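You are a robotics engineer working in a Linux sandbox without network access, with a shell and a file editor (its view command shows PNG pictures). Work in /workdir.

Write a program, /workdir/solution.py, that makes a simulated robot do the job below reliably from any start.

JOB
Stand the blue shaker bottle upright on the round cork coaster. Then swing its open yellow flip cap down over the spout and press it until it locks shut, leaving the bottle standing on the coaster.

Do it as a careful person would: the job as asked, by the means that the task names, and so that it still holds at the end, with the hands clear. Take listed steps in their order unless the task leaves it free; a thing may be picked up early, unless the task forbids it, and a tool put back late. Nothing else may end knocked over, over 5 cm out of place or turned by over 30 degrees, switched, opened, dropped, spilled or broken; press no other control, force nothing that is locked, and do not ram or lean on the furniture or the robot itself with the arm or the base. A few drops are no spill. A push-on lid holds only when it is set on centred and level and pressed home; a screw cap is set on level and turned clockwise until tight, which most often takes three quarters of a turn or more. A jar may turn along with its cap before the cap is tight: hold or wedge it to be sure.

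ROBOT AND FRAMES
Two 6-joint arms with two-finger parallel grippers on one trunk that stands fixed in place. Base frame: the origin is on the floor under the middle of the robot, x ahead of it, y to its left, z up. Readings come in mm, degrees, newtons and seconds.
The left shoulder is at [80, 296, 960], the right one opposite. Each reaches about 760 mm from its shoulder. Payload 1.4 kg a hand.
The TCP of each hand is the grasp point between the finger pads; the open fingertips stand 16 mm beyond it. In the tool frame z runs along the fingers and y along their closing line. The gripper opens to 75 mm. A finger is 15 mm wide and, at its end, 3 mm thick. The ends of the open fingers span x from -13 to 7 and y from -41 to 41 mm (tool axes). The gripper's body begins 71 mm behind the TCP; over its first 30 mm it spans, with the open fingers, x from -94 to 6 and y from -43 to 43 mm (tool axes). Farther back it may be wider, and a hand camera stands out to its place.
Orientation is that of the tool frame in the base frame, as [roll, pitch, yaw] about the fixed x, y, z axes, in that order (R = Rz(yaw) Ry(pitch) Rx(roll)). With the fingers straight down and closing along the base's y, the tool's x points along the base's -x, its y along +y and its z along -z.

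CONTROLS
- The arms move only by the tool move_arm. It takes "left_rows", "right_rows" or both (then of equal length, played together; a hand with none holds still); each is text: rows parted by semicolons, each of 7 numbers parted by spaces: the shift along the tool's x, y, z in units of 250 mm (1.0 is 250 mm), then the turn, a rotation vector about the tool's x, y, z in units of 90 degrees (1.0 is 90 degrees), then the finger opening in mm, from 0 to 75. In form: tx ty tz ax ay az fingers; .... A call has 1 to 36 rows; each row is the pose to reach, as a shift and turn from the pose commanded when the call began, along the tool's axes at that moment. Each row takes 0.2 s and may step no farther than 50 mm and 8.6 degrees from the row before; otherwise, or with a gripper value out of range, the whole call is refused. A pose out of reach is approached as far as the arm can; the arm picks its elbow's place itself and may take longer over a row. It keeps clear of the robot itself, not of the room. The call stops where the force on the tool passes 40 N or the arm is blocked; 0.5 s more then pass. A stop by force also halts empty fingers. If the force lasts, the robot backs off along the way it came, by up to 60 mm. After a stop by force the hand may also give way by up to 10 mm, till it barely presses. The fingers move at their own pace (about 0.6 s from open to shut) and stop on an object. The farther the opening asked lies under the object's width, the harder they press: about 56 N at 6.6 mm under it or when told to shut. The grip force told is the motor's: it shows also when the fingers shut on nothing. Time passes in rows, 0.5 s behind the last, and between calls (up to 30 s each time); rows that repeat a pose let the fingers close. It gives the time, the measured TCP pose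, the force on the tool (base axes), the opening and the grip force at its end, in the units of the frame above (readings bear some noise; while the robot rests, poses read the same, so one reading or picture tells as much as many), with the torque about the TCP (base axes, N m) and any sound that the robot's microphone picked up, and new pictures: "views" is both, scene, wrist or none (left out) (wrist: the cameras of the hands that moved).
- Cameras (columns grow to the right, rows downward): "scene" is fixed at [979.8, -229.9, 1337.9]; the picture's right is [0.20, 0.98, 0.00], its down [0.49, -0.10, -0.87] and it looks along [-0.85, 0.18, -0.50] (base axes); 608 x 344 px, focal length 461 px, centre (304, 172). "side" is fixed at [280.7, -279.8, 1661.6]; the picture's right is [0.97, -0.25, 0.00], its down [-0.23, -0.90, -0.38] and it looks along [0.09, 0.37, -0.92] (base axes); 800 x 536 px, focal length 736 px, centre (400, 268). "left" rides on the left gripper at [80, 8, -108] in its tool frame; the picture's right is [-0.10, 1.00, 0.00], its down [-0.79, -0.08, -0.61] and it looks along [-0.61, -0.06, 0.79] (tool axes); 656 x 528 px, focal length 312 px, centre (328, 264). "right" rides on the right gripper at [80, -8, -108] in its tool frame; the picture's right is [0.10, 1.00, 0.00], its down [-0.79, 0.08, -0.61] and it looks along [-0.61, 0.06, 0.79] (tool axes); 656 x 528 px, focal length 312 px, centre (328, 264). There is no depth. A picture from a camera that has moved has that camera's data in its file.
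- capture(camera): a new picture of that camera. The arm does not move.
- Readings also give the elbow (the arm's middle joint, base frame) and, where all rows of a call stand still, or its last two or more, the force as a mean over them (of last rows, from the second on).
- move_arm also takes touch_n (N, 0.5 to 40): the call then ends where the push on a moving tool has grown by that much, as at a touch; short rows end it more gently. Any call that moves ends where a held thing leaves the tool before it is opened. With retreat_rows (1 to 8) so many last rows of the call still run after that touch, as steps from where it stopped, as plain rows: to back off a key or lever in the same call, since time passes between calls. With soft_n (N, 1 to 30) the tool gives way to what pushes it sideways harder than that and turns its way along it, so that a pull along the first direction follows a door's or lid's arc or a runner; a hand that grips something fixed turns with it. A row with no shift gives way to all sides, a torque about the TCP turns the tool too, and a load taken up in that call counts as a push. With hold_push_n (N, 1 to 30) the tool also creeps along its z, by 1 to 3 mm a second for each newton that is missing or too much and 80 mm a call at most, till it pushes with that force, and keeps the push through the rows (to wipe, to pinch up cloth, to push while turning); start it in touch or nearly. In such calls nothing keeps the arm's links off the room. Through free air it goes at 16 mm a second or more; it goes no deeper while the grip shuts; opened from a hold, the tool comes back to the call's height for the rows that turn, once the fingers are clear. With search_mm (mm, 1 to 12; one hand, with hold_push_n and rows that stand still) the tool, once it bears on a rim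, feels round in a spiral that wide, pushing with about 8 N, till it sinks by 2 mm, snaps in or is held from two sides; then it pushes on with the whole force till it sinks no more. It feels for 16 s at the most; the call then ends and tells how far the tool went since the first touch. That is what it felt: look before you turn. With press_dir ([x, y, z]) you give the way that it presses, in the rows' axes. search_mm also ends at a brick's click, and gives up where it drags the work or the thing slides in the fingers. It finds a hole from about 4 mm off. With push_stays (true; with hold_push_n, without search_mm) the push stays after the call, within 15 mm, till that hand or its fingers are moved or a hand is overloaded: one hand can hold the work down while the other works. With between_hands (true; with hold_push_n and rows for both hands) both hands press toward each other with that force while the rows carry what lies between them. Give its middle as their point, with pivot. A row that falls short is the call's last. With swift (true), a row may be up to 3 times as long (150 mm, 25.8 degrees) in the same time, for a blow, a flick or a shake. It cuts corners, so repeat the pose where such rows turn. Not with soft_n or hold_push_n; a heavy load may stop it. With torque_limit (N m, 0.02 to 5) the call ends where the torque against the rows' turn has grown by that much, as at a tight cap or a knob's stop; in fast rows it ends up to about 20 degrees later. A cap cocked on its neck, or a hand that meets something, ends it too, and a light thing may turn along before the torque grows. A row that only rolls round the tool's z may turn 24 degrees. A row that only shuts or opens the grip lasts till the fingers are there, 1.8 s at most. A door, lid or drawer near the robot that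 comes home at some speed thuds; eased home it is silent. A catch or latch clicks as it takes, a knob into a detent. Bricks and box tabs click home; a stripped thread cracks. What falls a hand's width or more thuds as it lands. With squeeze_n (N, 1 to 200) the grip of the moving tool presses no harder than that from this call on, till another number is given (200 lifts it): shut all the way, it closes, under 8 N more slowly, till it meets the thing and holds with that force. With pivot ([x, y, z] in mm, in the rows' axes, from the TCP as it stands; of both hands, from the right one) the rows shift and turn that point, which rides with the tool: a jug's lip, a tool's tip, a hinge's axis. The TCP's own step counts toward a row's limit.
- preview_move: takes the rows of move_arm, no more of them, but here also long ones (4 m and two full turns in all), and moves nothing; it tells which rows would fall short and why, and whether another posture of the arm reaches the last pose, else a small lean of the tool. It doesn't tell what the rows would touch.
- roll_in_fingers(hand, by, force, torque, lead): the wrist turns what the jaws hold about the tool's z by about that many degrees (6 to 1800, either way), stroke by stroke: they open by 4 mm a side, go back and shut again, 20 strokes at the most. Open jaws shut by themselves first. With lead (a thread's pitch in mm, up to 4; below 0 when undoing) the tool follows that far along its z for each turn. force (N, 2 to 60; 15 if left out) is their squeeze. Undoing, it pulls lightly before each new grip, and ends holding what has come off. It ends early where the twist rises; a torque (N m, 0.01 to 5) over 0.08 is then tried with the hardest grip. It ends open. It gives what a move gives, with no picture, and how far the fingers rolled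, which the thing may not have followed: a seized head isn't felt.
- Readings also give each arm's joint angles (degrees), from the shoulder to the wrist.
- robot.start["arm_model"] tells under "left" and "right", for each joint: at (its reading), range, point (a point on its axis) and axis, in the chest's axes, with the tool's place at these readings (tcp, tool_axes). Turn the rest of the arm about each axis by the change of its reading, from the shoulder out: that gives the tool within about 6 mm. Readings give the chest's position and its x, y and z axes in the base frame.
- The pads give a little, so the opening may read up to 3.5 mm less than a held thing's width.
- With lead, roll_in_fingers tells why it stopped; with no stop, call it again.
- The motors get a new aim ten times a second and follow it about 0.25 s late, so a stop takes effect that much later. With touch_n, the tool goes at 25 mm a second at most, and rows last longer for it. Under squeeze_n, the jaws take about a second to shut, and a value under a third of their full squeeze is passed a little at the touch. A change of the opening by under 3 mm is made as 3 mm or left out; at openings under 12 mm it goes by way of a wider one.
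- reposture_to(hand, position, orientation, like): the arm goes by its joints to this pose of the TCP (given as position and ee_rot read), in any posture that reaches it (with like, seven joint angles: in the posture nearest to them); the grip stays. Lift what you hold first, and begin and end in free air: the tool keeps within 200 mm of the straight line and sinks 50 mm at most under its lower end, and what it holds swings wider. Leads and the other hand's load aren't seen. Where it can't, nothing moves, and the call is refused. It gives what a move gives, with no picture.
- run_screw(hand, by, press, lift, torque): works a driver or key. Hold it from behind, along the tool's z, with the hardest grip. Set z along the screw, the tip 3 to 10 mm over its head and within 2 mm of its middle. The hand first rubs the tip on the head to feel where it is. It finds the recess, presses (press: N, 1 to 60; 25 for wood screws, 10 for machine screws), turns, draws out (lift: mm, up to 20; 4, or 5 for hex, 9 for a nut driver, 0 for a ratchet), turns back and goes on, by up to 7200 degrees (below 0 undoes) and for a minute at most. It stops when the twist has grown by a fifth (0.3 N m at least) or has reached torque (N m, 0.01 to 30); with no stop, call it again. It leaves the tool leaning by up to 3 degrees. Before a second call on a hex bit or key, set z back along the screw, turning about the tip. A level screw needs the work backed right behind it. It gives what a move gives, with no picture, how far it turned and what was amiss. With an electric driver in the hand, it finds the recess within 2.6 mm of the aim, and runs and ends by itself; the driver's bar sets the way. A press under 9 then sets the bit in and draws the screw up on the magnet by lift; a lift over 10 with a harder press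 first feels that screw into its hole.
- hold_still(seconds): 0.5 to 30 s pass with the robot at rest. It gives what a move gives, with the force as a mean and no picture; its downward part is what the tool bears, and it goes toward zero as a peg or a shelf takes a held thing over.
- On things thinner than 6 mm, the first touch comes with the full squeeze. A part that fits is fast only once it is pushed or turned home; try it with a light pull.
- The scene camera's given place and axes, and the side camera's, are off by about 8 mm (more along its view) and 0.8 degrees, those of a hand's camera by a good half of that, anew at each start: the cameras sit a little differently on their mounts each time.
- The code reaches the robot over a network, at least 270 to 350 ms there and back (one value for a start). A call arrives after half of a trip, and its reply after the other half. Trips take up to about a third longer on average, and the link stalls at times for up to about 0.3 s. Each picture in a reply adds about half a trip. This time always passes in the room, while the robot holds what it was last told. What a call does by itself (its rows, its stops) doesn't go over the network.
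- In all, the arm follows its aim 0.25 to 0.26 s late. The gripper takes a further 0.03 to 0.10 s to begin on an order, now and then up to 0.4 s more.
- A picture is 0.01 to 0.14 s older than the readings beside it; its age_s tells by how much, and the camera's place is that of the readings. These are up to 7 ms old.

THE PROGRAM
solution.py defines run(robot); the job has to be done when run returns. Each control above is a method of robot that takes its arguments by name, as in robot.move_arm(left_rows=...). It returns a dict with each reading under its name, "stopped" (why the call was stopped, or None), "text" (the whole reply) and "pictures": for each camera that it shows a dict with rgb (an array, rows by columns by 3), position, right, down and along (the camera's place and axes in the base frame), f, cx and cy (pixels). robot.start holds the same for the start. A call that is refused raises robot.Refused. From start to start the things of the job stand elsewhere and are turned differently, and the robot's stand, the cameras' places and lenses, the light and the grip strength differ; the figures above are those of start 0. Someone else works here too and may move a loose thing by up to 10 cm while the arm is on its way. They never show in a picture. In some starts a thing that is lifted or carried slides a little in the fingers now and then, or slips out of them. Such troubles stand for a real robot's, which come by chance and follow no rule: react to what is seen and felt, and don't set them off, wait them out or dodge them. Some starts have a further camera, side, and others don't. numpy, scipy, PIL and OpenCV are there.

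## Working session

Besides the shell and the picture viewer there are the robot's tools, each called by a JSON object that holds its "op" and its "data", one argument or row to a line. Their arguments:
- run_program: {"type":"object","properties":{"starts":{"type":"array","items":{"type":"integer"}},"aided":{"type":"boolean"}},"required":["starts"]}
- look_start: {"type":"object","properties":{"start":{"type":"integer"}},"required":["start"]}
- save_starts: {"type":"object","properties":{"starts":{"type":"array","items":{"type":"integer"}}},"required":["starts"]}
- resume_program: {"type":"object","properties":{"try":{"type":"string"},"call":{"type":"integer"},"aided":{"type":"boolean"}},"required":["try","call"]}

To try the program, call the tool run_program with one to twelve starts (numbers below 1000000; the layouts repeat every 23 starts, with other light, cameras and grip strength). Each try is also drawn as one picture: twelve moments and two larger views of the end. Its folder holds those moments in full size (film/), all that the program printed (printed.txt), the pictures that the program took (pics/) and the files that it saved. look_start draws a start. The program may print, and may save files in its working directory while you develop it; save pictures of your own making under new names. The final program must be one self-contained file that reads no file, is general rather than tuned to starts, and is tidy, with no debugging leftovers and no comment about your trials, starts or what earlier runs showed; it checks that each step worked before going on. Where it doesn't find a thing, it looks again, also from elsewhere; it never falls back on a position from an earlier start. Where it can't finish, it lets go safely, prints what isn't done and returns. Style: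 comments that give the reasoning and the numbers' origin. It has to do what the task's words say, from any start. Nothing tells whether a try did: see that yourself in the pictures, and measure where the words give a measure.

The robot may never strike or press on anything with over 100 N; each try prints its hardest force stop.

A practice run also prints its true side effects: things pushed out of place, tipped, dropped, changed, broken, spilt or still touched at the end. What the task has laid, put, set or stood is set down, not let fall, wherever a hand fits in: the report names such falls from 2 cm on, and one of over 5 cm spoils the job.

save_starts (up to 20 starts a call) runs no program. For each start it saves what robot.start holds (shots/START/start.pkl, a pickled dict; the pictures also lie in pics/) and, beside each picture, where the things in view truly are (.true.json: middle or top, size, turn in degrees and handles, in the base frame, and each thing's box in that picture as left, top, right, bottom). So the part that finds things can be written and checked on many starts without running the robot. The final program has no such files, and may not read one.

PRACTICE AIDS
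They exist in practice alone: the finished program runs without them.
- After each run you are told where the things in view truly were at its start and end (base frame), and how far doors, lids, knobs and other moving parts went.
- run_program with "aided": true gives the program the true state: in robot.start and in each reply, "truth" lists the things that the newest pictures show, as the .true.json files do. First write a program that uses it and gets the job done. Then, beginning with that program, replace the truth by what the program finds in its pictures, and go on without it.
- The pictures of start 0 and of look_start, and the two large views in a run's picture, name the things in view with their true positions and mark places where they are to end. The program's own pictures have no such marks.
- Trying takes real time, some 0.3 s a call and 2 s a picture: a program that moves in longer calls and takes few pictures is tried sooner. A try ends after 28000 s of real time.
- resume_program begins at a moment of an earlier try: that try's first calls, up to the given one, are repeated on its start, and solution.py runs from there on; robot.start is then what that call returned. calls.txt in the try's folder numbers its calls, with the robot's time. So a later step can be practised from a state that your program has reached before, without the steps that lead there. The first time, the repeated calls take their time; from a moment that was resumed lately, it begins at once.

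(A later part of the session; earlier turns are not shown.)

```bash
cd /workdir; mkdir -p dev; cat > dev/common.py <<'E'
import pickle, json, glob, os, numpy as np
def load(s):
    st=pickle.load(open(f'/workdir/shots/{s}/start.pkl','rb'))
    T={}
    for f in glob.glob(f'/workdir/shots/{s}/pics/*.true.json'):
        for t in json.load(open(f))['things']:
            T.setdefault(t['name'],t)
    return st,T
def starts():
    return sorted(int(x) for x in os.listdir('/workdir/shots'))
E
cd dev; python3 -c "
from common import *
for s in starts():
    st,T=load(s)
    b=T.get('shaker bottle',{});c=T.get('coaster',{});f=T.get('flip cap',{});l=T.get('shaker lid',{});k=T.get('carry loop',{})
    print(s,list(st['pictures']),'B',b.get('centre'),b.get('size'),b.get('yaw'),b.get('tilt'),b.get('foot_top_z'),'C',c.get('centre'),c.get('size'))
    print('    L',l.get('centre'),l.get('size'),l.get('foot_top_z'),'F',f.get('centre'),f.get('handles'),f.get('axis'),f.get('pivot'),f.get('now'),f.get('shut_open'),'K',k.get('centre'),k.get('now'),k.get('shut_open'))
    print('    ',st['left_position'],st['right_position'],st['chest position'],[(n,t['centre']) for n,t in T.items() if n not in ('shaker bottle','coaster','flip cap','shaker lid','carry loop')])
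"
```

```text
0 ['scene', 'right', 'left', 'side'] B [491.0, -150.0, 789.0] [87.0, 87.0, 168.0] -46.0 0 [705.0, 873.0] C [313.0, -25.0, 708.0] [100.0, 100.0, 6.0]
    L [491.0, -150.0, 881.0] [97.0, 97.0, 50.0] [856.0, 906.0] F [525.0, -117.0, 930.0] [[536.0, -107.0, 956.0]] [-0.69, 0.72, 0.0] [509.0, -133.0, 901.0] 120.0 [0.0, 140.0] K [523.0, -118.0, 907.0] 80.0 [0.0, 95.0]
     [389.8, 223.8, 886.4] [397.5, -302.7, 884.5] [0.1, -0.1, 960.1] [('pothos in a red pot', [476.0, 460.0, 884.0]), ('plant saucer', [484.0, 470.0, 714.0]), ('second walnut drawer', [540.0, -142.0, 622.0]), ('mug', [735.0, 71.0, 752.0])]
1 ['scene', 'right', 'left', 'side'] B [616.0, -98.0, 789.0] [87.0, 87.0, 168.0] 109.0 0 [705.0, 873.0] C [355.0, -51.0, 708.0] [100.0, 100.0, 6.0]
    L [616.0, -98.0, 881.0] [97.0, 97.0, 50.0] [856.0, 906.0] F [571.0, -114.0, 930.0] [[557.0, -119.0, 956.0]] [0.33, -0.95, 0.0] [592.0, -106.0, 901.0] 120.0 [0.0, 140.0] K [573.0, -113.0, 907.0] 80.0 [0.0, 95.0]
     [307.7, 298.4, 885.1] [399.1, -300.3, 884.7] [0.0, -0.0, 960.1] [('pothos in a red pot', [547.0, 389.0, 884.0]), ('first walnut drawer', [175.0, 223.0, 622.0]), ('plant saucer', [555.0, 400.0, 714.0]), ('second walnut drawer', [610.0, -213.0, 622.0]), ('dark cloth', [394.0, 602.0, 721.0])]
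2 ['scene', 'right', 'left', 'side'] B [704.0, -129.0, 789.0] [87.0, 87.0, 168.0] -59.0 0 [705.0, 873.0] C [371.0, 120.0, 708.0] [100.0, 100.0, 6.0]
    L [704.0, -129.0, 881.0] [97.0, 97.0, 50.0] [856.0, 906.0] F [745.0, -104.0, 930.0] [[758.0, -96.0, 956.0]] [-0.52, 0.86, 0.0] [726.0, -116.0, 901.0] 120.0 [0.0, 140.0] K [743.0, -105.0, 907.0] 80.0 [0.0, 95.0]
     [302.6, 301.4, 884.5] [397.0, -300.1, 884.4] [-0.0, 0.2, 960.0] [('pothos in a red pot', [512.0, 425.0, 884.0]), ('plant saucer', [520.0, 435.0, 714.0]), ('first walnut drawer', [139.0, 258.0, 622.0]), ('second walnut drawer', [575.0, -177.0, 622.0]), ('dark cloth', [358.0, 637.0, 721.0])]
3 ['scene', 'right', 'left', 'side'] B [621.0, -76.0, 789.0] [87.0, 87.0, 168.0] -67.0 0 [705.0, 873.0] C [400.0, 54.0, 708.0] [100.0, 100.0, 6.0]
    L [621.0, -76.0, 881.0] [97.0, 97.0, 50.0] [856.0, 906.0] F [664.0, -58.0, 930.0] [[678.0, -52.0, 956.0]] [-0.4, 0.92, 0.0] [644.0, -66.0, 901.0] 120.0 [0.0, 140.0] K [663.0, -58.0, 907.0] 80.0 [0.0, 95.0]
     [388.3, 221.4, 885.7] [396.4, -302.9, 884.2] [-0.0, 0.1, 960.1] [('pothos in a red pot', [476.0, 460.0, 884.0]), ('plant saucer', [484.0, 470.0, 714.0]), ('second walnut drawer', [540.0, -142.0, 622.0]), ('mug', [735.0, 71.0, 752.0])]
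4 ['scene', 'right', 'left', 'side'] B [564.0, -136.0, 789.0] [87.0, 87.0, 168.0] -101.0 0 [705.0, 873.0] C [412.0, 101.0, 708.0] [100.0, 100.0, 6.0]
    L [564.0, -136.0, 881.0] [97.0, 97.0, 50.0] [856.0, 906.0] F [610.0, -146.0, 930.0] [[625.0, -149.0, 956.0]] [0.2, 0.98, 0.0] [588.0, -141.0, 901.0] 120.0 [0.0, 140.0] K [608.0, -146.0, 907.0] 80.0 [0.0, 95.0]
     [306.4, 300.6, 885.0] [397.4, -303.0, 884.4] [0.1, 0.0, 959.9] [('pothos in a red pot', [547.0, 389.0, 884.0]), ('plant saucer', [555.0, 400.0, 714.0]), ('second walnut drawer', [610.0, -213.0, 622.0]), ('dark cloth', [394.0, 602.0, 721.0])]
5 ['scene', 'right', 'left', 'side'] B [583.0, -17.0, 789.0] [87.0, 87.0, 168.0] 42.0 0 [705.0, 873.0] C [450.0, 165.0, 708.0] [100.0, 100.0, 6.0]
    L [583.0, -17.0, 881.0] [97.0, 97.0, 50.0] [856.0, 906.0] F [551.0, 18.0, 930.0] [[541.0, 29.0, 956.0]] [-0.74, -0.67, 0.0] [566.0, 2.0, 901.0] 120.0 [0.0, 140.0] K [552.0, 17.0, 907.0] 80.0 [0.0, 95.0]
     [306.3, 302.6, 884.7] [397.7, -299.2, 884.3] [0.0, -0.0, 960.0] [('pothos in a red pot', [547.0, 460.0, 884.0]), ('plant saucer', [555.0, 470.0, 714.0]), ('second walnut drawer', [610.0, -142.0, 622.0]), ('dark cloth', [394.0, 672.0, 721.0])]
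6 ['scene', 'right', 'left', 'side'] B [576.0, -165.0, 789.0] [87.0, 87.0, 168.0] 165.0 0 [705.0, 873.0] C [434.0, 113.0, 708.0] [100.0, 100.0, 6.0]
    L [576.0, -165.0, 881.0] [97.0, 97.0, 50.0] [856.0, 906.0] F [564.0, -211.0, 930.0] [[560.0, -226.0, 956.0]] [0.97, -0.25, 0.0] [569.0, -190.0, 901.0] 120.0 [0.0, 140.0] K [564.0, -210.0, 907.0] 80.0 [0.0, 95.0]
     [386.6, 224.3, 888.0] [397.9, -299.3, 884.6] [-0.0, -0.1, 959.9] [('pothos in a red pot', [476.0, 460.0, 884.0]), ('plant saucer', [484.0, 470.0, 714.0]), ('second walnut drawer', [540.0, -142.0, 622.0]), ('mug', [735.0, 71.0, 752.0])]
7 ['scene', 'right', 'left', 'side'] B [517.0, 22.0, 789.0] [87.0, 87.0, 168.0] -26.0 0 [705.0, 873.0] C [379.0, -37.0, 708.0] [100.0, 100.0, 6.0]
    L [517.0, 22.0, 881.0] [97.0, 97.0, 50.0] [856.0, 906.0] F [538.0, 65.0, 930.0] [[544.0, 78.0, 956.0]] [-0.9, 0.44, 0.0] [528.0, 44.0, 901.0] 120.0 [0.0, 140.0] K [537.0, 63.0, 907.0] 80.0 [0.0, 95.0]
     [388.6, 221.8, 885.2] [397.0, -299.6, 884.5] [0.1, 0.1, 959.9] [('pothos in a red pot', [476.0, 460.0, 884.0]), ('plant saucer', [484.0, 470.0, 714.0]), ('second walnut drawer', [540.0, -142.0, 622.0]), ('mug', [735.0, 71.0, 752.0])]
8 ['scene', 'right', 'left', 'side'] B [581.0, -108.0, 789.0] [87.0, 87.0, 168.0] 51.0 0 [705.0, 873.0] C [568.0, 39.0, 708.0] [100.0, 100.0, 6.0]
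    L [581.0, -108.0, 881.0] [97.0, 97.0, 50.0] [856.0, 906.0] F [544.0, -78.0, 930.0] [[532.0, -69.0, 956.0]] [-0.63, -0.77, 0.0] [561.0, -92.0, 901.0] 120.0 [0.0, 140.0] K [545.0, -79.0, 907.0] 80.0 [0.0, 95.0]
     [304.7, 298.1, 886.7] [397.8, -300.7, 884.8] [0.1, -0.1, 960.0] [('pothos in a red pot', [547.0, 389.0, 884.0]), ('first walnut drawer', [175.0, 223.0, 622.0]), ('plant saucer', [555.0, 400.0, 714.0]), ('second walnut drawer', [610.0, -213.0, 622.0]), ('dark cloth', [394.0, 602.0, 721.0])]
9 ['scene', 'right', 'left', 'side'] B [559.0, -194.0, 789.0] [87.0, 87.0, 168.0] -41.0 0 [705.0, 873.0] C [502.0, -33.0, 708.0] [100.0, 100.0, 6.0]
    L [559.0, -194.0, 881.0] [97.0, 97.0, 50.0] [856.0, 906.0] F [590.0, -159.0, 930.0] [[600.0, -147.0, 956.0]] [-0.76, 0.65, 0.0] [576.0, -176.0, 901.0] 120.0 [0.0, 140.0] K [589.0, -160.0, 907.0] 80.0 [0.0, 95.0]
     [308.3, 300.1, 884.6] [398.5, -299.9, 883.9] [-0.1, 0.0, 960.0] [('pothos in a red pot', [547.0, 389.0, 884.0]), ('first walnut drawer', [175.0, 223.0, 622.0]), ('plant saucer', [555.0, 400.0, 714.0]), ('second walnut drawer', [610.0, -213.0, 622.0]), ('dark cloth', [394.0, 602.0, 721.0])]
10 ['scene', 'right', 'left', 'side'] B [654.0, -122.0, 789.0] [87.0, 87.0, 168.0] -6.0 0 [705.0, 873.0] C [369.0, 79.0, 708.0] [100.0, 100.0, 6.0]
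    L [654.0, -122.0, 881.0] [97.0, 97.0, 50.0] [856.0, 906.0] F [659.0, -75.0, 930.0] [[661.0, -60.0, 956.0]] [-0.99, 0.11, 0.0] [657.0, -97.0, 901.0] 120.0 [0.0, 140.0] K [659.0, -77.0, 907.0] 80.0 [0.0, 95.0]
     [305.9, 300.9, 884.2] [393.7, -300.4, 884.1] [0.0, 0.1, 960.0] [('pothos in a red pot', [547.0, 389.0, 884.0]), ('first walnut drawer', [175.0, 223.0, 622.0]), ('plant saucer', [555.0, 400.0, 714.0]), ('second walnut drawer', [610.0, -213.0, 622.0]), ('dark cloth', [394.0, 602.0, 721.0])]
11 ['scene', 'right', 'left', 'side'] B [594.0, -209.0, 789.0] [87.0, 87.0, 168.0] -16.0 0 [705.0, 873.0] C [482.0, 6.0, 708.0] [100.0, 100.0, 6.0]
    L [594.0, -209.0, 881.0] [97.0, 97.0, 50.0] [856.0, 906.0] F [607.0, -164.0, 930.0] [[611.0, -149.0, 956.0]] [-0.96, 0.27, 0.0] [601.0, -185.0, 901.0] 120.0 [0.0, 140.0] K [606.0, -165.0, 907.0] 80.0 [0.0, 95.0]
     [307.0, 298.3, 884.6] [399.4, -300.6, 885.1] [-0.0, 0.2, 960.0] [('pothos in a red pot', [547.0, 389.0, 884.0]), ('first walnut drawer', [175.0, 223.0, 622.0]), ('plant saucer', [555.0, 400.0, 714.0]), ('second walnut drawer', [610.0, -213.0, 622.0]), ('dark cloth', [394.0, 602.0, 721.0])]
12 ['scene', 'right', 'left', 'side'] B [564.0, -15.0, 789.0] [87.0, 87.0, 168.0] 29.0 0 [705.0, 873.0] C [330.0, 159.0, 708.0] [100.0, 100.0, 6.0]
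    L [564.0, -15.0, 881.0] [97.0, 97.0, 50.0] [856.0, 906.0] F [541.0, 27.0, 930.0] [[533.0, 40.0, 956.0]] [-0.87, -0.48, 0.0] [551.0, 7.0, 901.0] 120.0 [0.0, 140.0] K [541.0, 25.0, 907.0] 80.0 [0.0, 95.0]
     [386.2, 221.9, 888.4] [397.2, -300.0, 884.7] [-0.0, 0.1, 960.0] [('pothos in a red pot', [476.0, 460.0, 884.0]), ('plant saucer', [484.0, 470.0, 714.0]), ('second walnut drawer', [540.0, -142.0, 622.0]), ('mug', [735.0, 71.0, 752.0])]
13 ['scene', 'right', 'left', 'side'] B [631.0, -111.0, 789.0] [87.0, 87.0, 168.0] -92.0 0 [705.0, 873.0] C [460.0, -88.0, 708.0] [100.0, 100.0, 6.0]
    L [631.0, -111.0, 881.0] [97.0, 97.0, 50.0] [856.0, 906.0] F [679.0, -112.0, 930.0] [[694.0, -113.0, 956.0]] [0.03, 1.0, 0.0] [656.0, -112.0, 901.0] 120.0 [0.0, 140.0] K [677.0, -112.0, 907.0] 80.0 [0.0, 95.0]
     [306.7, 299.4, 884.7] [396.4, -299.8, 884.1] [0.0, -0.0, 959.9] [('first walnut drawer', [210.0, 258.0, 622.0]), ('pothos in a red pot', [582.0, 425.0, 884.0]), ('plant saucer', [590.0, 435.0, 714.0]), ('second walnut drawer', [646.0, -177.0, 622.0]), ('dark cloth', [429.0, 637.0, 721.0])]
14 ['scene', 'right', 'left', 'side'] B [713.0, -72.0, 789.0] [87.0, 87.0, 168.0] -154.0 0 [705.0, 873.0] C [507.0, 35.0, 708.0] [100.0, 100.0, 6.0]
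    L [713.0, -72.0, 881.0] [97.0, 97.0, 50.0] [856.0, 906.0] F [734.0, -115.0, 930.0] [[740.0, -128.0, 956.0]] [0.9, 0.44, 0.0] [724.0, -95.0, 901.0] 120.0 [0.0, 140.0] K [733.0, -113.0, 907.0] 80.0 [0.0, 95.0]
     [305.0, 300.0, 884.7] [398.3, -303.1, 884.5] [-0.2, 0.0, 960.0] [('pothos in a red pot', [547.0, 460.0, 884.0]), ('plant saucer', [555.0, 470.0, 714.0]), ('second walnut drawer', [610.0, -142.0, 622.0]), ('dark cloth', [394.0, 672.0, 721.0])]
15 ['scene', 'right', 'left', 'side'] B [608.0, -153.0, 789.0] [87.0, 87.0, 168.0] 91.0 0 [705.0, 873.0] C [407.0, 88.0, 708.0] [100.0, 100.0, 6.0]
    L [608.0, -153.0, 881.0] [97.0, 97.0, 50.0] [856.0, 906.0] F [561.0, -154.0, 930.0] [[546.0, -154.0, 956.0]] [0.02, -1.0, 0.0] [583.0, -153.0, 901.0] 120.0 [0.0, 140.0] K [563.0, -154.0, 907.0] 80.0 [0.0, 95.0]
     [305.9, 300.4, 884.9] [397.4, -296.8, 882.7] [0.0, 0.2, 959.9] [('pothos in a red pot', [547.0, 389.0, 884.0]), ('first walnut drawer', [175.0, 223.0, 622.0]), ('plant saucer', [555.0, 400.0, 714.0]), ('second walnut drawer', [610.0, -213.0, 622.0]), ('dark cloth', [394.0, 602.0, 721.0])]
16 ['scene', 'right', 'left', 'side'] B [639.0, -78.0, 789.0] [87.0, 87.0, 168.0] -15.0 0 [705.0, 873.0] C [412.0, -45.0, 708.0] [100.0, 100.0, 6.0]
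    L [639.0, -78.0, 881.0] [97.0, 97.0, 50.0] [856.0, 906.0] F [651.0, -33.0, 930.0] [[655.0, -18.0, 956.0]] [-0.96, 0.26, 0.0] [645.0, -54.0, 901.0] 120.0 [0.0, 140.0] K [651.0, -35.0, 907.0] 80.0 [0.0, 95.0]
     [301.9, 299.7, 887.9] [397.0, -301.0, 884.5] [-0.1, -0.2, 960.0] [('pothos in a red pot', [512.0, 425.0, 884.0]), ('plant saucer', [520.0, 435.0, 714.0]), ('first walnut drawer', [139.0, 258.0, 622.0]), ('second walnut drawer', [575.0, -177.0, 622.0]), ('dark cloth', [358.0, 637.0, 721.0])]
17 ['scene', 'right', 'left', 'side'] B [493.0, -149.0, 789.0] [87.0, 87.0, 168.0] 161.0 0 [705.0, 873.0] C [363.0, 84.0, 708.0] [100.0, 100.0, 6.0]
    L [493.0, -149.0, 881.0] [97.0, 97.0, 50.0] [856.0, 906.0] F [477.0, -194.0, 930.0] [[473.0, -208.0, 956.0]] [0.95, -0.32, 0.0] [485.0, -173.0, 901.0] 120.0 [0.0, 140.0] K [478.0, -192.0, 907.0] 80.0 [0.0, 95.0]
     [304.8, 299.9, 883.7] [397.1, -300.8, 884.4] [0.0, -0.0, 960.0] [('pothos in a red pot', [512.0, 425.0, 884.0]), ('plant saucer', [520.0, 435.0, 714.0]), ('second walnut drawer', [575.0, -177.0, 622.0]), ('dark cloth', [358.0, 637.0, 721.0])]
18 ['scene', 'right', 'left', 'side'] B [564.0, -34.0, 789.0] [87.0, 87.0, 168.0] -74.0 0 [705.0, 873.0] C [474.0, 66.0, 708.0] [100.0, 100.0, 6.0]
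    L [564.0, -34.0, 881.0] [97.0, 97.0, 50.0] [856.0, 906.0] F [610.0, -21.0, 930.0] [[624.0, -17.0, 956.0]] [-0.27, 0.96, 0.0] [588.0, -27.0, 901.0] 120.0 [0.0, 140.0] K [608.0, -22.0, 907.0] 80.0 [0.0, 95.0]
     [306.2, 302.6, 885.0] [397.0, -302.9, 884.4] [0.1, -0.0, 960.1] [('pothos in a red pot', [512.0, 425.0, 884.0]), ('plant saucer', [520.0, 435.0, 714.0]), ('second walnut drawer', [575.0, -177.0, 622.0]), ('dark cloth', [358.0, 637.0, 721.0])]
19 ['scene', 'right', 'left', 'side'] B [649.0, -71.0, 789.0] [87.0, 87.0, 168.0] -154.0 0 [705.0, 873.0] C [403.0, -38.0, 708.0] [100.0, 100.0, 6.0]
    L [649.0, -71.0, 881.0] [97.0, 97.0, 50.0] [856.0, 906.0] F [670.0, -113.0, 930.0] [[677.0, -127.0, 956.0]] [0.9, 0.44, 0.0] [660.0, -93.0, 901.0] 120.0 [0.0, 140.0] K [669.0, -112.0, 907.0] 80.0 [0.0, 95.0]
     [302.4, 302.7, 888.5] [396.8, -302.0, 884.4] [-0.0, -0.1, 959.9] [('pothos in a red pot', [512.0, 425.0, 884.0]), ('plant saucer', [520.0, 435.0, 714.0]), ('second walnut drawer', [575.0, -177.0, 622.0]), ('dark cloth', [358.0, 637.0, 721.0])]
20 ['scene', 'right', 'left', 'side'] B [701.0, -218.0, 789.0] [87.0, 87.0, 168.0] -94.0 0 [705.0, 873.0] C [361.0, -54.0, 708.0] [100.0, 100.0, 6.0]
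    L [701.0, -218.0, 881.0] [97.0, 97.0, 50.0] [856.0, 906.0] F [748.0, -222.0, 930.0] [[763.0, -223.0, 956.0]] [0.07, 1.0, 0.0] [726.0, -220.0, 901.0] 120.0 [0.0, 140.0] K [746.0, -222.0, 907.0] 80.0 [0.0, 95.0]
     [305.8, 300.2, 885.4] [399.0, -299.2, 884.5] [-0.0, 0.0, 959.9] [('pothos in a red pot', [547.0, 389.0, 884.0]), ('first walnut drawer', [175.0, 223.0, 622.0]), ('plant saucer', [555.0, 400.0, 714.0]), ('second walnut drawer', [610.0, -213.0, 622.0]), ('dark cloth', [394.0, 602.0, 721.0])]
21 ['scene', 'right', 'left', 'side'] B [646.0, -133.0, 789.0] [87.0, 87.0, 168.0] 51.0 0 [705.0, 873.0] C [366.0, 206.0, 708.0] [100.0, 100.0, 6.0]
    L [646.0, -133.0, 881.0] [97.0, 97.0, 50.0] [856.0, 906.0] F [609.0, -103.0, 930.0] [[598.0, -94.0, 956.0]] [-0.63, -0.78, 0.0] [627.0, -117.0, 901.0] 120.0 [0.0, 140.0] K [611.0, -104.0, 907.0] 80.0 [0.0, 95.0]
     [387.3, 222.4, 885.7] [399.5, -299.2, 884.4] [0.0, -0.3, 960.0] [('pothos in a red pot', [476.0, 460.0, 884.0]), ('plant saucer', [484.0, 470.0, 714.0]), ('second walnut drawer', [540.0, -142.0, 622.0]), ('mug', [735.0, 71.0, 752.0])]
22 ['scene', 'right', 'left', 'side'] B [603.0, -98.0, 789.0] [87.0, 87.0, 168.0] 14.0 0 [705.0, 873.0] C [456.0, 169.0, 708.0] [100.0, 100.0, 6.0]
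    L [603.0, -98.0, 881.0] [97.0, 97.0, 50.0] [856.0, 906.0] F [592.0, -52.0, 930.0] [[588.0, -38.0, 956.0]] [-0.97, -0.24, 0.0] [597.0, -74.0, 901.0] 120.0 [0.0, 140.0] K [592.0, -54.0, 907.0] 80.0 [0.0, 95.0]
     [307.3, 300.4, 885.0] [398.9, -299.4, 884.5] [-0.0, 0.0, 959.9] [('first walnut drawer', [175.0, 293.0, 622.0]), ('pothos in a red pot', [547.0, 460.0, 884.0]), ('plant saucer', [555.0, 470.0, 714.0]), ('second walnut drawer', [610.0, -142.0, 622.0]), ('dark cloth', [394.0, 672.0, 721.0])]
23 ['scene', 'right', 'left', 'side'] B [491.0, -150.0, 789.0] [87.0, 87.0, 168.0] -46.0 0 [705.0, 873.0] C [313.0, -25.0, 708.0] [100.0, 100.0, 6.0]
    L [491.0, -150.0, 881.0] [97.0, 97.0, 50.0] [856.0, 906.0] F [525.0, -117.0, 930.0] [[536.0, -107.0, 956.0]] [-0.69, 0.72, 0.0] [509.0, -133.0, 901.0] 120.0 [0.0, 140.0] K [523.0, -118.0, 907.0] 80.0 [0.0, 95.0]
     [389.2, 221.3, 885.6] [397.3, -302.4, 884.5] [0.0, -0.1, 960.1] [('pothos in a red pot', [476.0, 460.0, 884.0]), ('plant saucer', [484.0, 470.0, 714.0]), ('second walnut drawer', [540.0, -142.0, 622.0]), ('mug', [735.0, 71.0, 752.0])]
24 ['scene', 'right', 'left', 'side'] B [616.0, -98.0, 789.0] [87.0, 87.0, 168.0] 109.0 0 [705.0, 873.0] C [355.0, -51.0, 708.0] [100.0, 100.0, 6.0]
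    L [616.0, -98.0, 881.0] [97.0, 97.0, 50.0] [856.0, 906.0] F [571.0, -114.0, 930.0] [[557.0, -119.0, 956.0]] [0.33, -0.95, 0.0] [592.0, -106.0, 901.0] 120.0 [0.0, 140.0] K [573.0, -113.0, 907.0] 80.0 [0.0, 95.0]
     [309.2, 300.5, 887.1] [399.0, -302.7, 884.5] [-0.0, -0.1, 960.1] [('pothos in a red pot', [547.0, 389.0, 884.0]), ('first walnut drawer', [175.0, 223.0, 622.0]), ('plant saucer', [555.0, 400.0, 714.0]), ('second walnut drawer', [610.0, -213.0, 622.0]), ('dark cloth', [394.0, 602.0, 721.0])]
25 ['scene', 'right', 'left', 'side'] B [704.0, -129.0, 789.0] [87.0, 87.0, 168.0] -59.0 0 [705.0, 873.0] C [371.0, 120.0, 708.0] [100.0, 100.0, 6.0]
    L [704.0, -129.0, 881.0] [97.0, 97.0, 50.0] [856.0, 906.0] F [745.0, -104.0, 930.0] [[758.0, -96.0, 956.0]] [-0.52, 0.86, 0.0] [726.0, -116.0, 901.0] 120.0 [0.0, 140.0] K [743.0, -105.0, 907.0] 80.0 [0.0, 95.0]
     [302.5, 300.4, 884.9] [397.2, -302.0, 884.3] [0.0, 0.1, 960.2] [('pothos in a red pot', [512.0, 425.0, 884.0]), ('plant saucer', [520.0, 435.0, 714.0]), ('second walnut drawer', [575.0, -177.0, 622.0]), ('dark cloth', [358.0, 637.0, 721.0])]
26 ['scene', 'right', 'left', 'side'] B [621.0, -76.0, 789.0] [87.0, 87.0, 168.0] -67.0 0 [705.0, 873.0] C [400.0, 54.0, 708.0] [100.0, 100.0, 6.0]
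    L [621.0, -76.0, 881.0] [97.0, 97.0, 50.0] [856.0, 906.0] F [664.0, -58.0, 930.0] [[678.0, -52.0, 956.0]] [-0.4, 0.92, 0.0] [644.0, -66.0, 901.0] 120.0 [0.0, 140.0] K [663.0, -58.0, 907.0] 80.0 [0.0, 95.0]
     [388.6, 222.7, 885.7] [396.2, -299.7, 884.2] [0.1, 0.1, 960.0] [('pothos in a red pot', [476.0, 460.0, 884.0]), ('plant saucer', [484.0, 470.0, 714.0]), ('second walnut drawer', [540.0, -142.0, 622.0]), ('mug', [735.0, 71.0, 752.0])]
27 ['scene', 'right', 'left', 'side'] B [564.0, -136.0, 789.0] [87.0, 87.0, 168.0] -101.0 0 [705.0, 873.0] C [412.0, 101.0, 708.0] [100.0, 100.0, 6.0]
    L [564.0, -136.0, 881.0] [97.0, 97.0, 50.0] [856.0, 906.0] F [610.0, -146.0, 930.0] [[625.0, -149.0, 956.0]] [0.2, 0.98, 0.0] [588.0, -141.0, 901.0] 120.0 [0.0, 140.0] K [608.0, -146.0, 907.0] 80.0 [0.0, 95.0]
     [304.1, 299.2, 885.2] [397.3, -299.7, 885.0] [-0.2, -0.1, 960.1] [('pothos in a red pot', [547.0, 389.0, 884.0]), ('plant saucer', [555.0, 400.0, 714.0]), ('second walnut drawer', [610.0, -213.0, 622.0]), ('dark cloth', [394.0, 602.0, 721.0])]
28 ['scene', 'right', 'left', 'side'] B [583.0, -17.0, 789.0] [87.0, 87.0, 168.0] 42.0 0 [705.0, 873.0] C [450.0, 165.0, 708.0] [100.0, 100.0, 6.0]
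    L [583.0, -17.0, 881.0] [97.0, 97.0, 50.0] [856.0, 906.0] F [551.0, 18.0, 930.0] [[541.0, 29.0, 956.0]] [-0.74, -0.67, 0.0] [566.0, 2.0, 901.0] 120.0 [0.0, 140.0] K [552.0, 17.0, 907.0] 80.0 [0.0, 95.0]
     [306.5, 300.2, 884.9] [397.7, -302.9, 884.3] [-0.1, 0.0, 959.8] [('first walnut drawer', [175.0, 293.0, 622.0]), ('pothos in a red pot', [547.0, 460.0, 884.0]), ('plant saucer', [555.0, 470.0, 714.0]), ('second walnut drawer', [610.0, -142.0, 622.0]), ('dark cloth', [394.0, 672.0, 721.0])]
29 ['scene', 'right', 'left', 'side'] B [576.0, -165.0, 789.0] [87.0, 87.0, 168.0] 165.0 0 [705.0, 873.0] C [434.0, 113.0, 708.0] [100.0, 100.0, 6.0]
    L [576.0, -165.0, 881.0] [97.0, 97.0, 50.0] [856.0, 906.0] F [564.0, -211.0, 930.0] [[560.0, -226.0, 956.0]] [0.97, -0.25, 0.0] [569.0, -190.0, 901.0] 120.0 [0.0, 140.0] K [564.0, -210.0, 907.0] 80.0 [0.0, 95.0]
     [387.1, 221.9, 887.4] [398.0, -303.5, 884.4] [0.2, 0.1, 960.1] [('pothos in a red pot', [476.0, 460.0, 884.0]), ('plant saucer', [484.0, 470.0, 714.0]), ('second walnut drawer', [540.0, -142.0, 622.0]), ('mug', [735.0, 71.0, 752.0])]
30 ['scene', 'right', 'left', 'side'] B [517.0, 22.0, 789.0] [87.0, 87.0, 168.0] -26.0 0 [705.0, 873.0] C [379.0, -37.0, 708.0] [100.0, 100.0, 6.0]
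    L [517.0, 22.0, 881.0] [97.0, 97.0, 50.0] [856.0, 906.0] F [538.0, 65.0, 930.0] [[544.0, 78.0, 956.0]] [-0.9, 0.44, 0.0] [528.0, 44.0, 901.0] 120.0 [0.0, 140.0] K [537.0, 63.0, 907.0] 80.0 [0.0, 95.0]
     [387.4, 224.5, 886.5] [396.9, -299.4, 884.4] [-0.1, -0.0, 960.1] [('pothos in a red pot', [476.0, 460.0, 884.0]), ('plant saucer', [484.0, 470.0, 714.0]), ('second walnut drawer', [540.0, -142.0, 622.0]), ('mug', [735.0, 71.0, 752.0])]
31 ['scene', 'right', 'left', 'side'] B [581.0, -108.0, 789.0] [87.0, 87.0, 168.0] 51.0 0 [705.0, 873.0] C [568.0, 39.0, 708.0] [100.0, 100.0, 6.0]
    L [581.0, -108.0, 881.0] [97.0, 97.0, 50.0] [856.0, 906.0] F [544.0, -78.0, 930.0] [[532.0, -69.0, 956.0]] [-0.63, -0.77, 0.0] [561.0, -92.0, 901.0] 120.0 [0.0, 140.0] K [545.0, -79.0, 907.0] 80.0 [0.0, 95.0]
     [303.3, 299.6, 885.4] [398.0, -298.4, 884.7] [0.0, 0.0, 960.0] [('pothos in a red pot', [547.0, 389.0, 884.0]), ('first walnut drawer', [175.0, 223.0, 622.0]), ('plant saucer', [555.0, 400.0, 714.0]), ('second walnut drawer', [610.0, -213.0, 622.0]), ('dark cloth', [394.0, 602.0, 721.0])]
32 ['scene', 'right', 'left', 'side'] B [559.0, -194.0, 789.0] [87.0, 87.0, 168.0] -41.0 0 [705.0, 873.0] C [502.0, -33.0, 708.0] [100.0, 100.0, 6.0]
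    L [559.0, -194.0, 881.0] [97.0, 97.0, 50.0] [856.0, 906.0] F [590.0, -159.0, 930.0] [[600.0, -147.0, 956.0]] [-0.76, 0.65, 0.0] [576.0, -176.0, 901.0] 120.0 [0.0, 140.0] K [589.0, -160.0, 907.0] 80.0 [0.0, 95.0]
     [307.5, 300.3, 884.5] [398.6, -303.2, 884.2] [-0.1, 0.1, 959.8] [('pothos in a red pot', [547.0, 389.0, 884.0]), ('first walnut drawer', [175.0, 223.0, 622.0]), ('plant saucer', [555.0, 400.0, 714.0]), ('second walnut drawer', [610.0, -213.0, 622.0]), ('dark cloth', [394.0, 602.0, 721.0])]
33 ['scene', 'right', 'left', 'side'] B [654.0, -122.0, 789.0] [87.0, 87.0, 168.0] -6.0 0 [705.0, 873.0] C [369.0, 79.0, 708.0] [100.0, 100.0, 6.0]
    L [654.0, -122.0, 881.0] [97.0, 97.0, 50.0] [856.0, 906.0] F [659.0, -75.0, 930.0] [[661.0, -60.0, 956.0]] [-0.99, 0.11, 0.0] [657.0, -97.0, 901.0] 120.0 [0.0, 140.0] K [659.0, -77.0, 907.0] 80.0 [0.0, 95.0]
     [307.0, 301.0, 885.3] [394.0, -300.7, 884.6] [0.1, 0.1, 960.2] [('pothos in a red pot', [547.0, 389.0, 884.0]), ('plant saucer', [555.0, 400.0, 714.0]), ('second walnut drawer', [610.0, -213.0, 622.0]), ('dark cloth', [394.0, 602.0, 721.0])]
34 ['scene', 'right', 'left', 'side'] B [594.0, -209.0, 789.0] [87.0, 87.0, 168.0] -16.0 0 [705.0, 873.0] C [482.0, 6.0, 708.0] [100.0, 100.0, 6.0]
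    L [594.0, -209.0, 881.0] [97.0, 97.0, 50.0] [856.0, 906.0] F [607.0, -164.0, 930.0] [[611.0, -149.0, 956.0]] [-0.96, 0.27, 0.0] [601.0, -185.0, 901.0] 120.0 [0.0, 140.0] K [606.0, -165.0, 907.0] 80.0 [0.0, 95.0]
     [305.2, 300.0, 886.0] [399.4, -300.4, 885.3] [-0.1, -0.1, 960.0] [('pothos in a red pot', [547.0, 389.0, 884.0]), ('first walnut drawer', [175.0, 223.0, 622.0]), ('plant saucer', [555.0, 400.0, 714.0]), ('second walnut drawer', [610.0, -213.0, 622.0]), ('dark cloth', [394.0, 602.0, 721.0])]
35 ['scene', 'right', 'left', 'side'] B [564.0, -15.0, 789.0] [87.0, 87.0, 168.0] 29.0 0 [705.0, 873.0] C [330.0, 159.0, 708.0] [100.0, 100.0, 6.0]
    L [564.0, -15.0, 881.0] [97.0, 97.0, 50.0] [856.0, 906.0] F [541.0, 27.0, 930.0] [[533.0, 40.0, 956.0]] [-0.87, -0.48, 0.0] [551.0, 7.0, 901.0] 120.0 [0.0, 140.0] K [541.0, 25.0, 907.0] 80.0 [0.0, 95.0]
     [386.5, 221.6, 888.2] [397.7, -299.6, 884.4] [-0.0, -0.0, 960.0] [('pothos in a red pot', [476.0, 460.0, 884.0]), ('plant saucer', [484.0, 470.0, 714.0]), ('second walnut drawer', [540.0, -142.0, 622.0]), ('mug', [735.0, 71.0, 752.0])]
36 ['scene', 'right', 'left', 'side'] B [631.0, -111.0, 789.0] [87.0, 87.0, 168.0] -92.0 0 [705.0, 873.0] C [460.0, -88.0, 708.0] [100.0, 100.0, 6.0]
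    L [631.0, -111.0, 881.0] [97.0, 97.0, 50.0] [856.0, 906.0] F [679.0, -112.0, 930.0] [[694.0, -113.0, 956.0]] [0.03, 1.0, 0.0] [656.0, -112.0, 901.0] 120.0 [0.0, 140.0] K [677.0, -112.0, 907.0] 80.0 [0.0, 95.0]
     [306.4, 300.2, 884.6] [395.7, -300.3, 884.4] [-0.1, -0.0, 960.0] [('first walnut drawer', [210.0, 258.0, 622.0]), ('pothos in a red pot', [582.0, 425.0, 884.0]), ('plant saucer', [590.0, 435.0, 714.0]), ('second walnut drawer', [646.0, -177.0, 622.0]), ('dark cloth', [429.0, 637.0, 721.0])]
37 ['scene', 'right', 'left', 'side'] B [713.0, -72.0, 789.0] [87.0, 87.0, 168.0] -154.0 0 [705.0, 873.0] C [507.0, 35.0, 708.0] [100.0, 100.0, 6.0]
    L [713.0, -72.0, 881.0] [97.0, 97.0, 50.0] [856.0, 906.0] F [734.0, -115.0, 930.0] [[740.0, -128.0, 956.0]] [0.9, 0.44, 0.0] [724.0, -95.0, 901.0] 120.0 [0.0, 140.0] K [733.0, -113.0, 907.0] 80.0 [0.0, 95.0]
     [305.2, 302.4, 884.9] [398.2, -301.0, 884.4] [-0.0, 0.0, 960.1] [('first walnut drawer', [175.0, 293.0, 622.0]), ('pothos in a red pot', [547.0, 460.0, 884.0]), ('plant saucer', [555.0, 470.0, 714.0]), ('second walnut drawer', [610.0, -142.0, 622.0]), ('dark cloth', [394.0, 672.0, 721.0])]
38 ['scene', 'right', 'left', 'side'] B [608.0, -153.0, 789.0] [87.0, 87.0, 168.0] 91.0 0 [705.0, 873.0] C [407.0, 88.0, 708.0] [100.0, 100.0, 6.0]
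    L [608.0, -153.0, 881.0] [97.0, 97.0, 50.0] [856.0, 906.0] F [561.0, -154.0, 930.0] [[546.0, -154.0, 956.0]] [0.02, -1.0, 0.0] [583.0, -153.0, 901.0] 120.0 [0.0, 140.0] K [563.0, -154.0, 907.0] 80.0 [0.0, 95.0]
     [305.4, 298.2, 884.9] [397.3, -301.7, 882.6] [-0.1, 0.1, 960.0] [('pothos in a red pot', [547.0, 389.0, 884.0]), ('first walnut drawer', [175.0, 223.0, 622.0]), ('plant saucer', [555.0, 400.0, 714.0]), ('second walnut drawer', [610.0, -213.0, 622.0]), ('dark cloth', [394.0, 602.0, 721.0])]
39 ['scene', 'right', 'left', 'side'] B [639.0, -78.0, 789.0] [87.0, 87.0, 168.0] -15.0 0 [705.0, 873.0] C [412.0, -45.0, 708.0] [100.0, 100.0, 6.0]
    L [639.0, -78.0, 881.0] [97.0, 97.0, 50.0] [856.0, 906.0] F [651.0, -33.0, 930.0] [[655.0, -18.0, 956.0]] [-0.96, 0.26, 0.0] [645.0, -54.0, 901.0] 120.0 [0.0, 140.0] K [651.0, -35.0, 907.0] 80.0 [0.0, 95.0]
     [302.2, 299.4, 889.6] [396.7, -299.4, 884.4] [0.1, 0.0, 960.0] [('pothos in a red pot', [512.0, 425.0, 884.0]), ('plant saucer', [520.0, 435.0, 714.0]), ('second walnut drawer', [575.0, -177.0, 622.0]), ('dark cloth', [358.0, 637.0, 721.0])]
```

```bash
cd /workdir/dev; cat > mont.py <<'E'
from common import *
import cv2,sys
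def mont(ims,cols):
    h=max(i.shape[0] for i in ims);w=max(i.shape[1] for i in ims)
    rows=(len(ims)+cols-1)//cols
    M=np.zeros((rows*h,cols*w,3),np.uint8)
    for k,i in enumerate(ims):
        M[k//cols*h:k//cols*h+i.shape[0],k%cols*w:k%cols*w+i.shape[1]]=i
    return M
def save(fn,rgb): cv2.imwrite(fn,rgb[...,::-1])
def label(im,t):
    im=im.copy();cv2.putText(im,str(t),(3,16),0,0.55,(255,255,0),2);return im
if __name__=='__main__':
    for c in ('scene','side'):
        ims=[]
        for s in range(1,13):
            st,T=load(s);p=st['pictures'][c]
            im=p['rgb'];sc=500/im.shape[1]
            ims.append(label(cv2.resize(im,None,fx=sc,fy=sc,interpolation=cv2.INTER_AREA),s))
        save(f'm_{c}.png',mont(ims,3))
    for s in range(0,40,3):
        st,T=load(s)
        print(s,[(c,p['rgb'].shape[:2],p['f'],[round(x) for x in p['position']]) for c,p in st['pictures'].items()])
E
python3 mont.py
```

```text
0 [('scene', (344, 608), 461.0, [980, -230, 1338]), ('right', (528, 656), 311.8, [318, -309, 992]), ('left', (528, 656), 311.8, [308, 232, 994]), ('side', (536, 800), 736.3, [281, -280, 1662])]
3 [('scene', (344, 608), 472.6, [739, -522, 1517]), ('right', (528, 656), 311.8, [316, -309, 992]), ('left', (528, 656), 311.8, [308, 229, 994]), ('side', (536, 800), 736.3, [208, -304, 1708])]
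6 [('scene', (344, 608), 431.6, [944, -76, 1534]), ('right', (528, 656), 311.8, [318, -306, 991]), ('left', (528, 656), 311.8, [306, 232, 997]), ('side', (536, 800), 736.3, [628, 155, 2066])]
9 [('scene', (344, 608), 396.7, [967, 114, 1470]), ('right', (528, 656), 311.8, [317, -309, 990]), ('left', (528, 656), 311.8, [228, 307, 992]), ('side', (536, 800), 736.3, [364, -308, 2064])]
12 [('scene', (344, 608), 447.7, [787, 144, 1587]), ('right', (528, 656), 311.8, [317, -308, 991]), ('left', (528, 656), 311.8, [306, 230, 997]), ('side', (536, 800), 736.3, [187, 104, 2077])]
15 [('scene', (344, 608), 379.8, [251, 403, 1608]), ('right', (528, 656), 311.8, [316, -306, 990]), ('left', (528, 656), 311.8, [226, 306, 993]), ('side', (536, 800), 593.0, [568, -201, 1717])]
18 [('scene', (344, 608), 472.6, [671, -400, 1582]), ('right', (528, 656), 311.8, [318, -309, 992]), ('left', (528, 656), 311.8, [226, 310, 993]), ('side', (536, 800), 645.7, [174, 80, 1742])]
21 [('scene', (344, 608), 472.6, [714, -556, 1483]), ('right', (528, 656), 311.8, [318, -308, 991]), ('left', (528, 656), 311.8, [308, 230, 994]), ('side', (536, 800), 735.6, [177, -168, 1757])]
24 [('scene', (344, 608), 472.6, [250, 442, 1592]), ('right', (528, 656), 311.8, [318, -311, 991]), ('left', (528, 656), 311.8, [229, 309, 994]), ('side', (536, 800), 706.4, [217, -161, 1728])]
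27 [('scene', (344, 608), 472.6, [820, -575, 1357]), ('right', (528, 656), 311.8, [317, -309, 992]), ('left', (528, 656), 311.8, [226, 306, 994]), ('side', (536, 800), 713.2, [489, -175, 1752])]
30 [('scene', (344, 608), 468.9, [825, -479, 1387]), ('right', (528, 656), 311.8, [317, -306, 992]), ('left', (528, 656), 311.8, [306, 231, 994]), ('side', (536, 800), 736.3, [362, -318, 2026])]
33 [('scene', (344, 608), 472.6, [24, -385, 1594]), ('right', (528, 656), 311.8, [317, -310, 992]), ('left', (528, 656), 311.8, [227, 309, 993]), ('side', (536, 800), 736.3, [532, 90, 1749])]
36 [('scene', (344, 608), 472.6, [1085, -796, 1553]), ('right', (528, 656), 311.8, [315, -309, 992]), ('left', (528, 656), 311.8, [226, 308, 993]), ('side', (536, 800), 736.3, [274, -178, 2140])]
39 [('scene', (344, 608), 472.6, [75, 681, 1827]), ('right', (528, 656), 311.8, [319, -309, 991]), ('left', (528, 656), 311.8, [224, 310, 999]), ('side', (536, 800), 736.3, [578, -256, 1704])]
```

View /workdir/dev/m_scene.png

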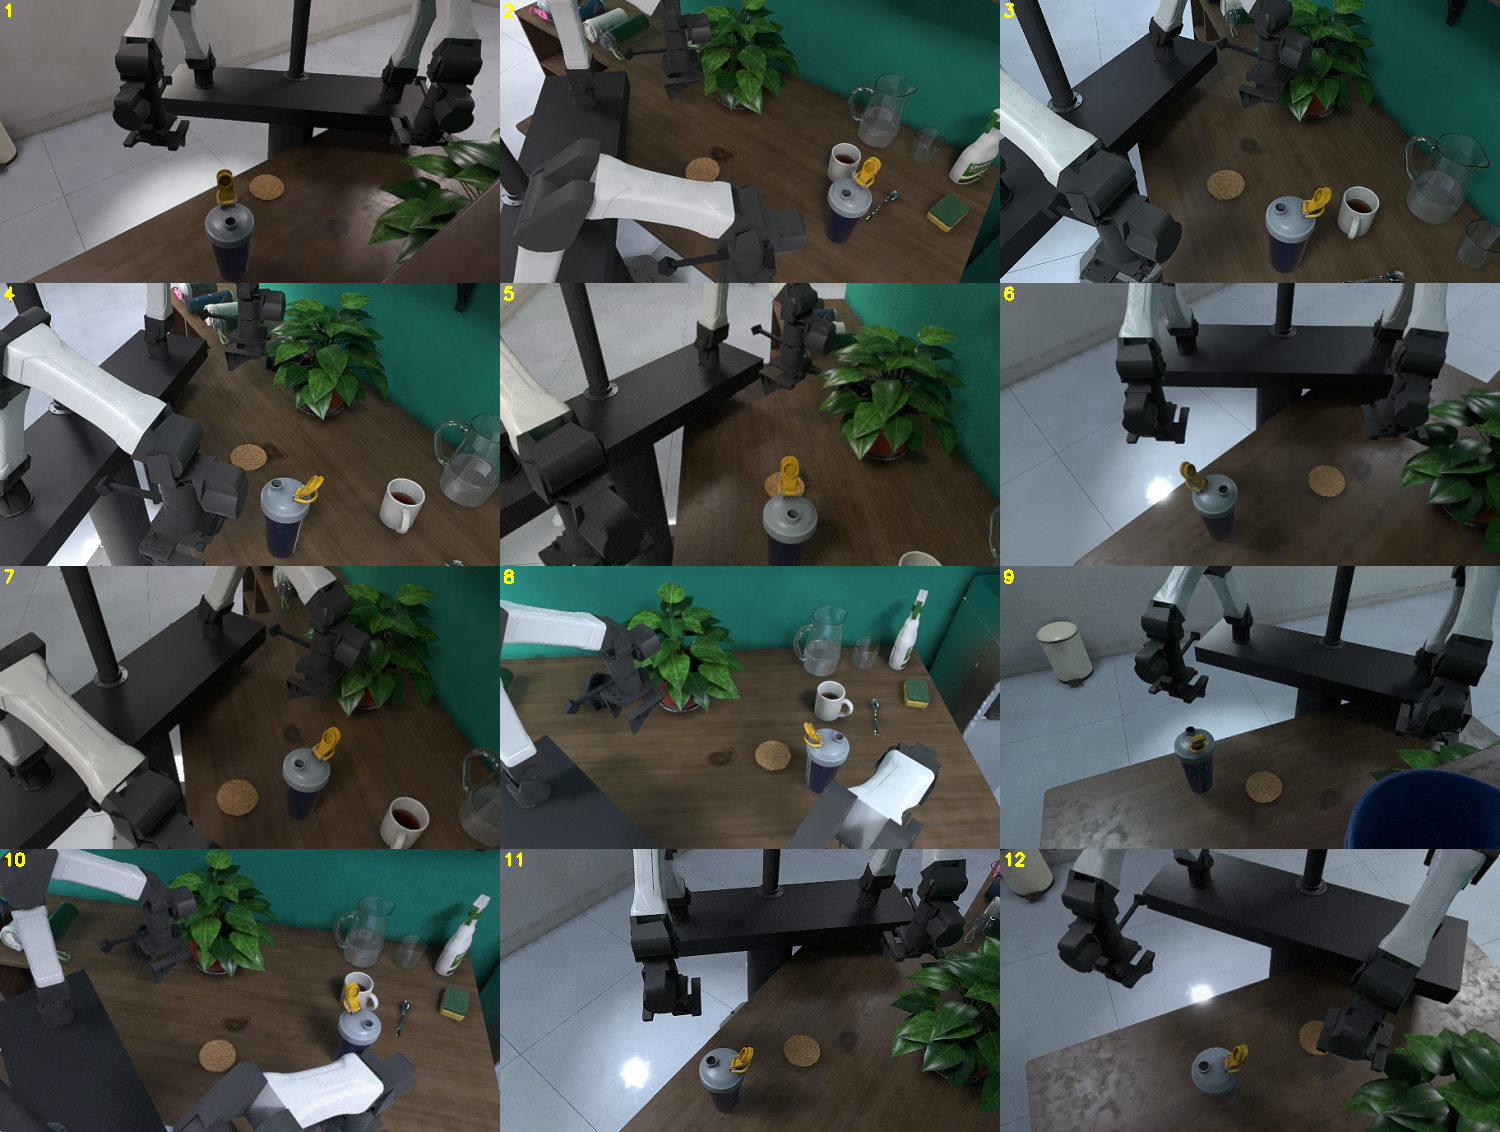

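View /workdir/dev/m_side.png

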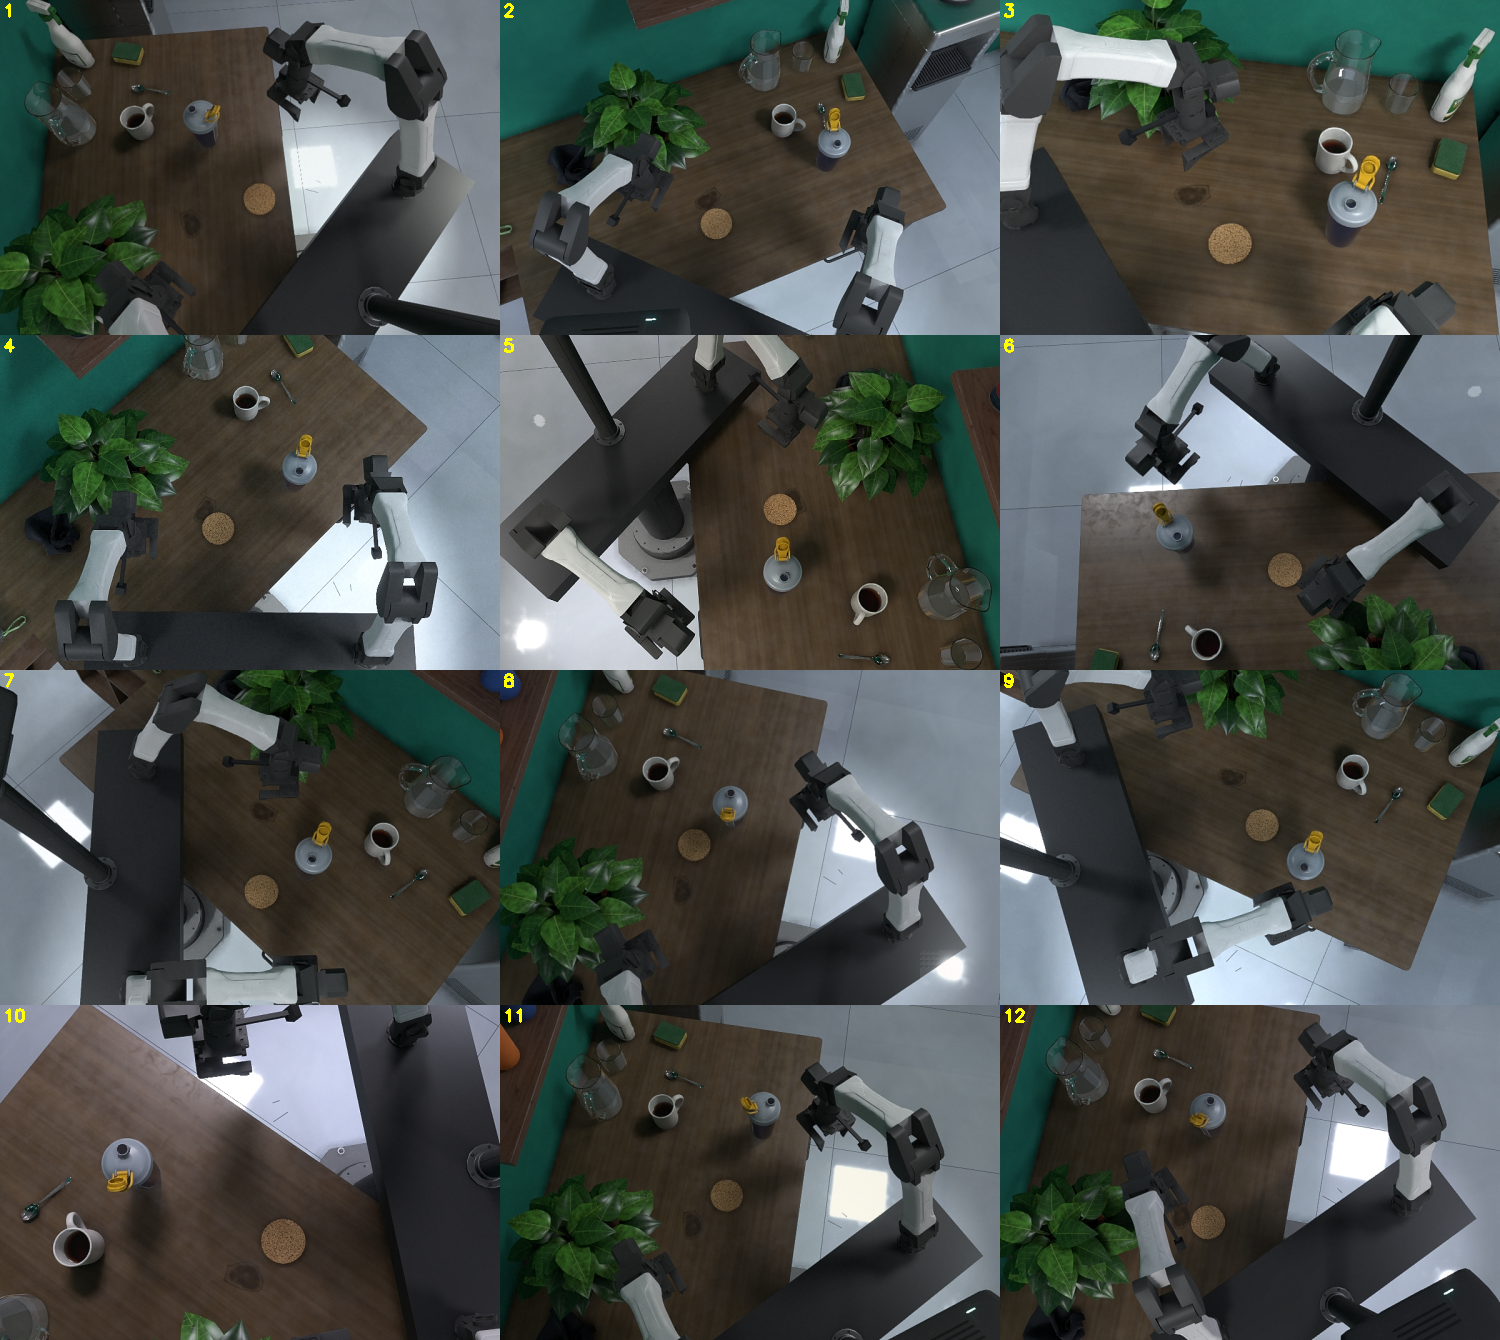

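```bash
cd /workdir/dev; cat > crops.py <<'E'
from mont import *
def proj(p,X):
    d=np.asarray(X,float)-p['position'];z=d@p['along']
    return np.stack([p['cx']+p['f']*(d@p['right'])/z,p['cy']+p['f']*(d@p['down'])/z],-1),z
L=[]
for s in starts():
    st,T=load(s)
    b=np.array(T['shaker bottle']['centre'])+[0,0,45]
    for c,p in st['pictures'].items():
        uv,z=proj(p,b)
        h,w=p['rgb'].shape[:2]
        if z>0 and 0<uv[0]<w and 0<uv[1]<h:
            d=b-p['position'];el=np.degrees(np.arcsin(-d[2]/np.linalg.norm(d)))
            L.append((p['f']/z,s,c,uv,el))
L.sort(key=lambda a:-a[0]*np.cos(np.radians(a[4]))**.5)
ims=[]
for sc,s,c,uv,el in L[:15]:
    st,T=load(s);im=st['pictures'][c]['rgb']
    k=300/(sc*260)
    A=np.array([[k,0,150-k*uv[0]],[0,k,180-k*uv[1]]])
    o=cv2.warpAffine(im,A,(300,360),flags=cv2.INTER_CUBIC)
    o=(255*(o/255.)**.65).astype(np.uint8)
    ims.append(label(o,f'{s} {c} {el:.0f}'))
save('m.png',mont(ims,5))
E
python3 crops.py
```

```text
(no output)
```

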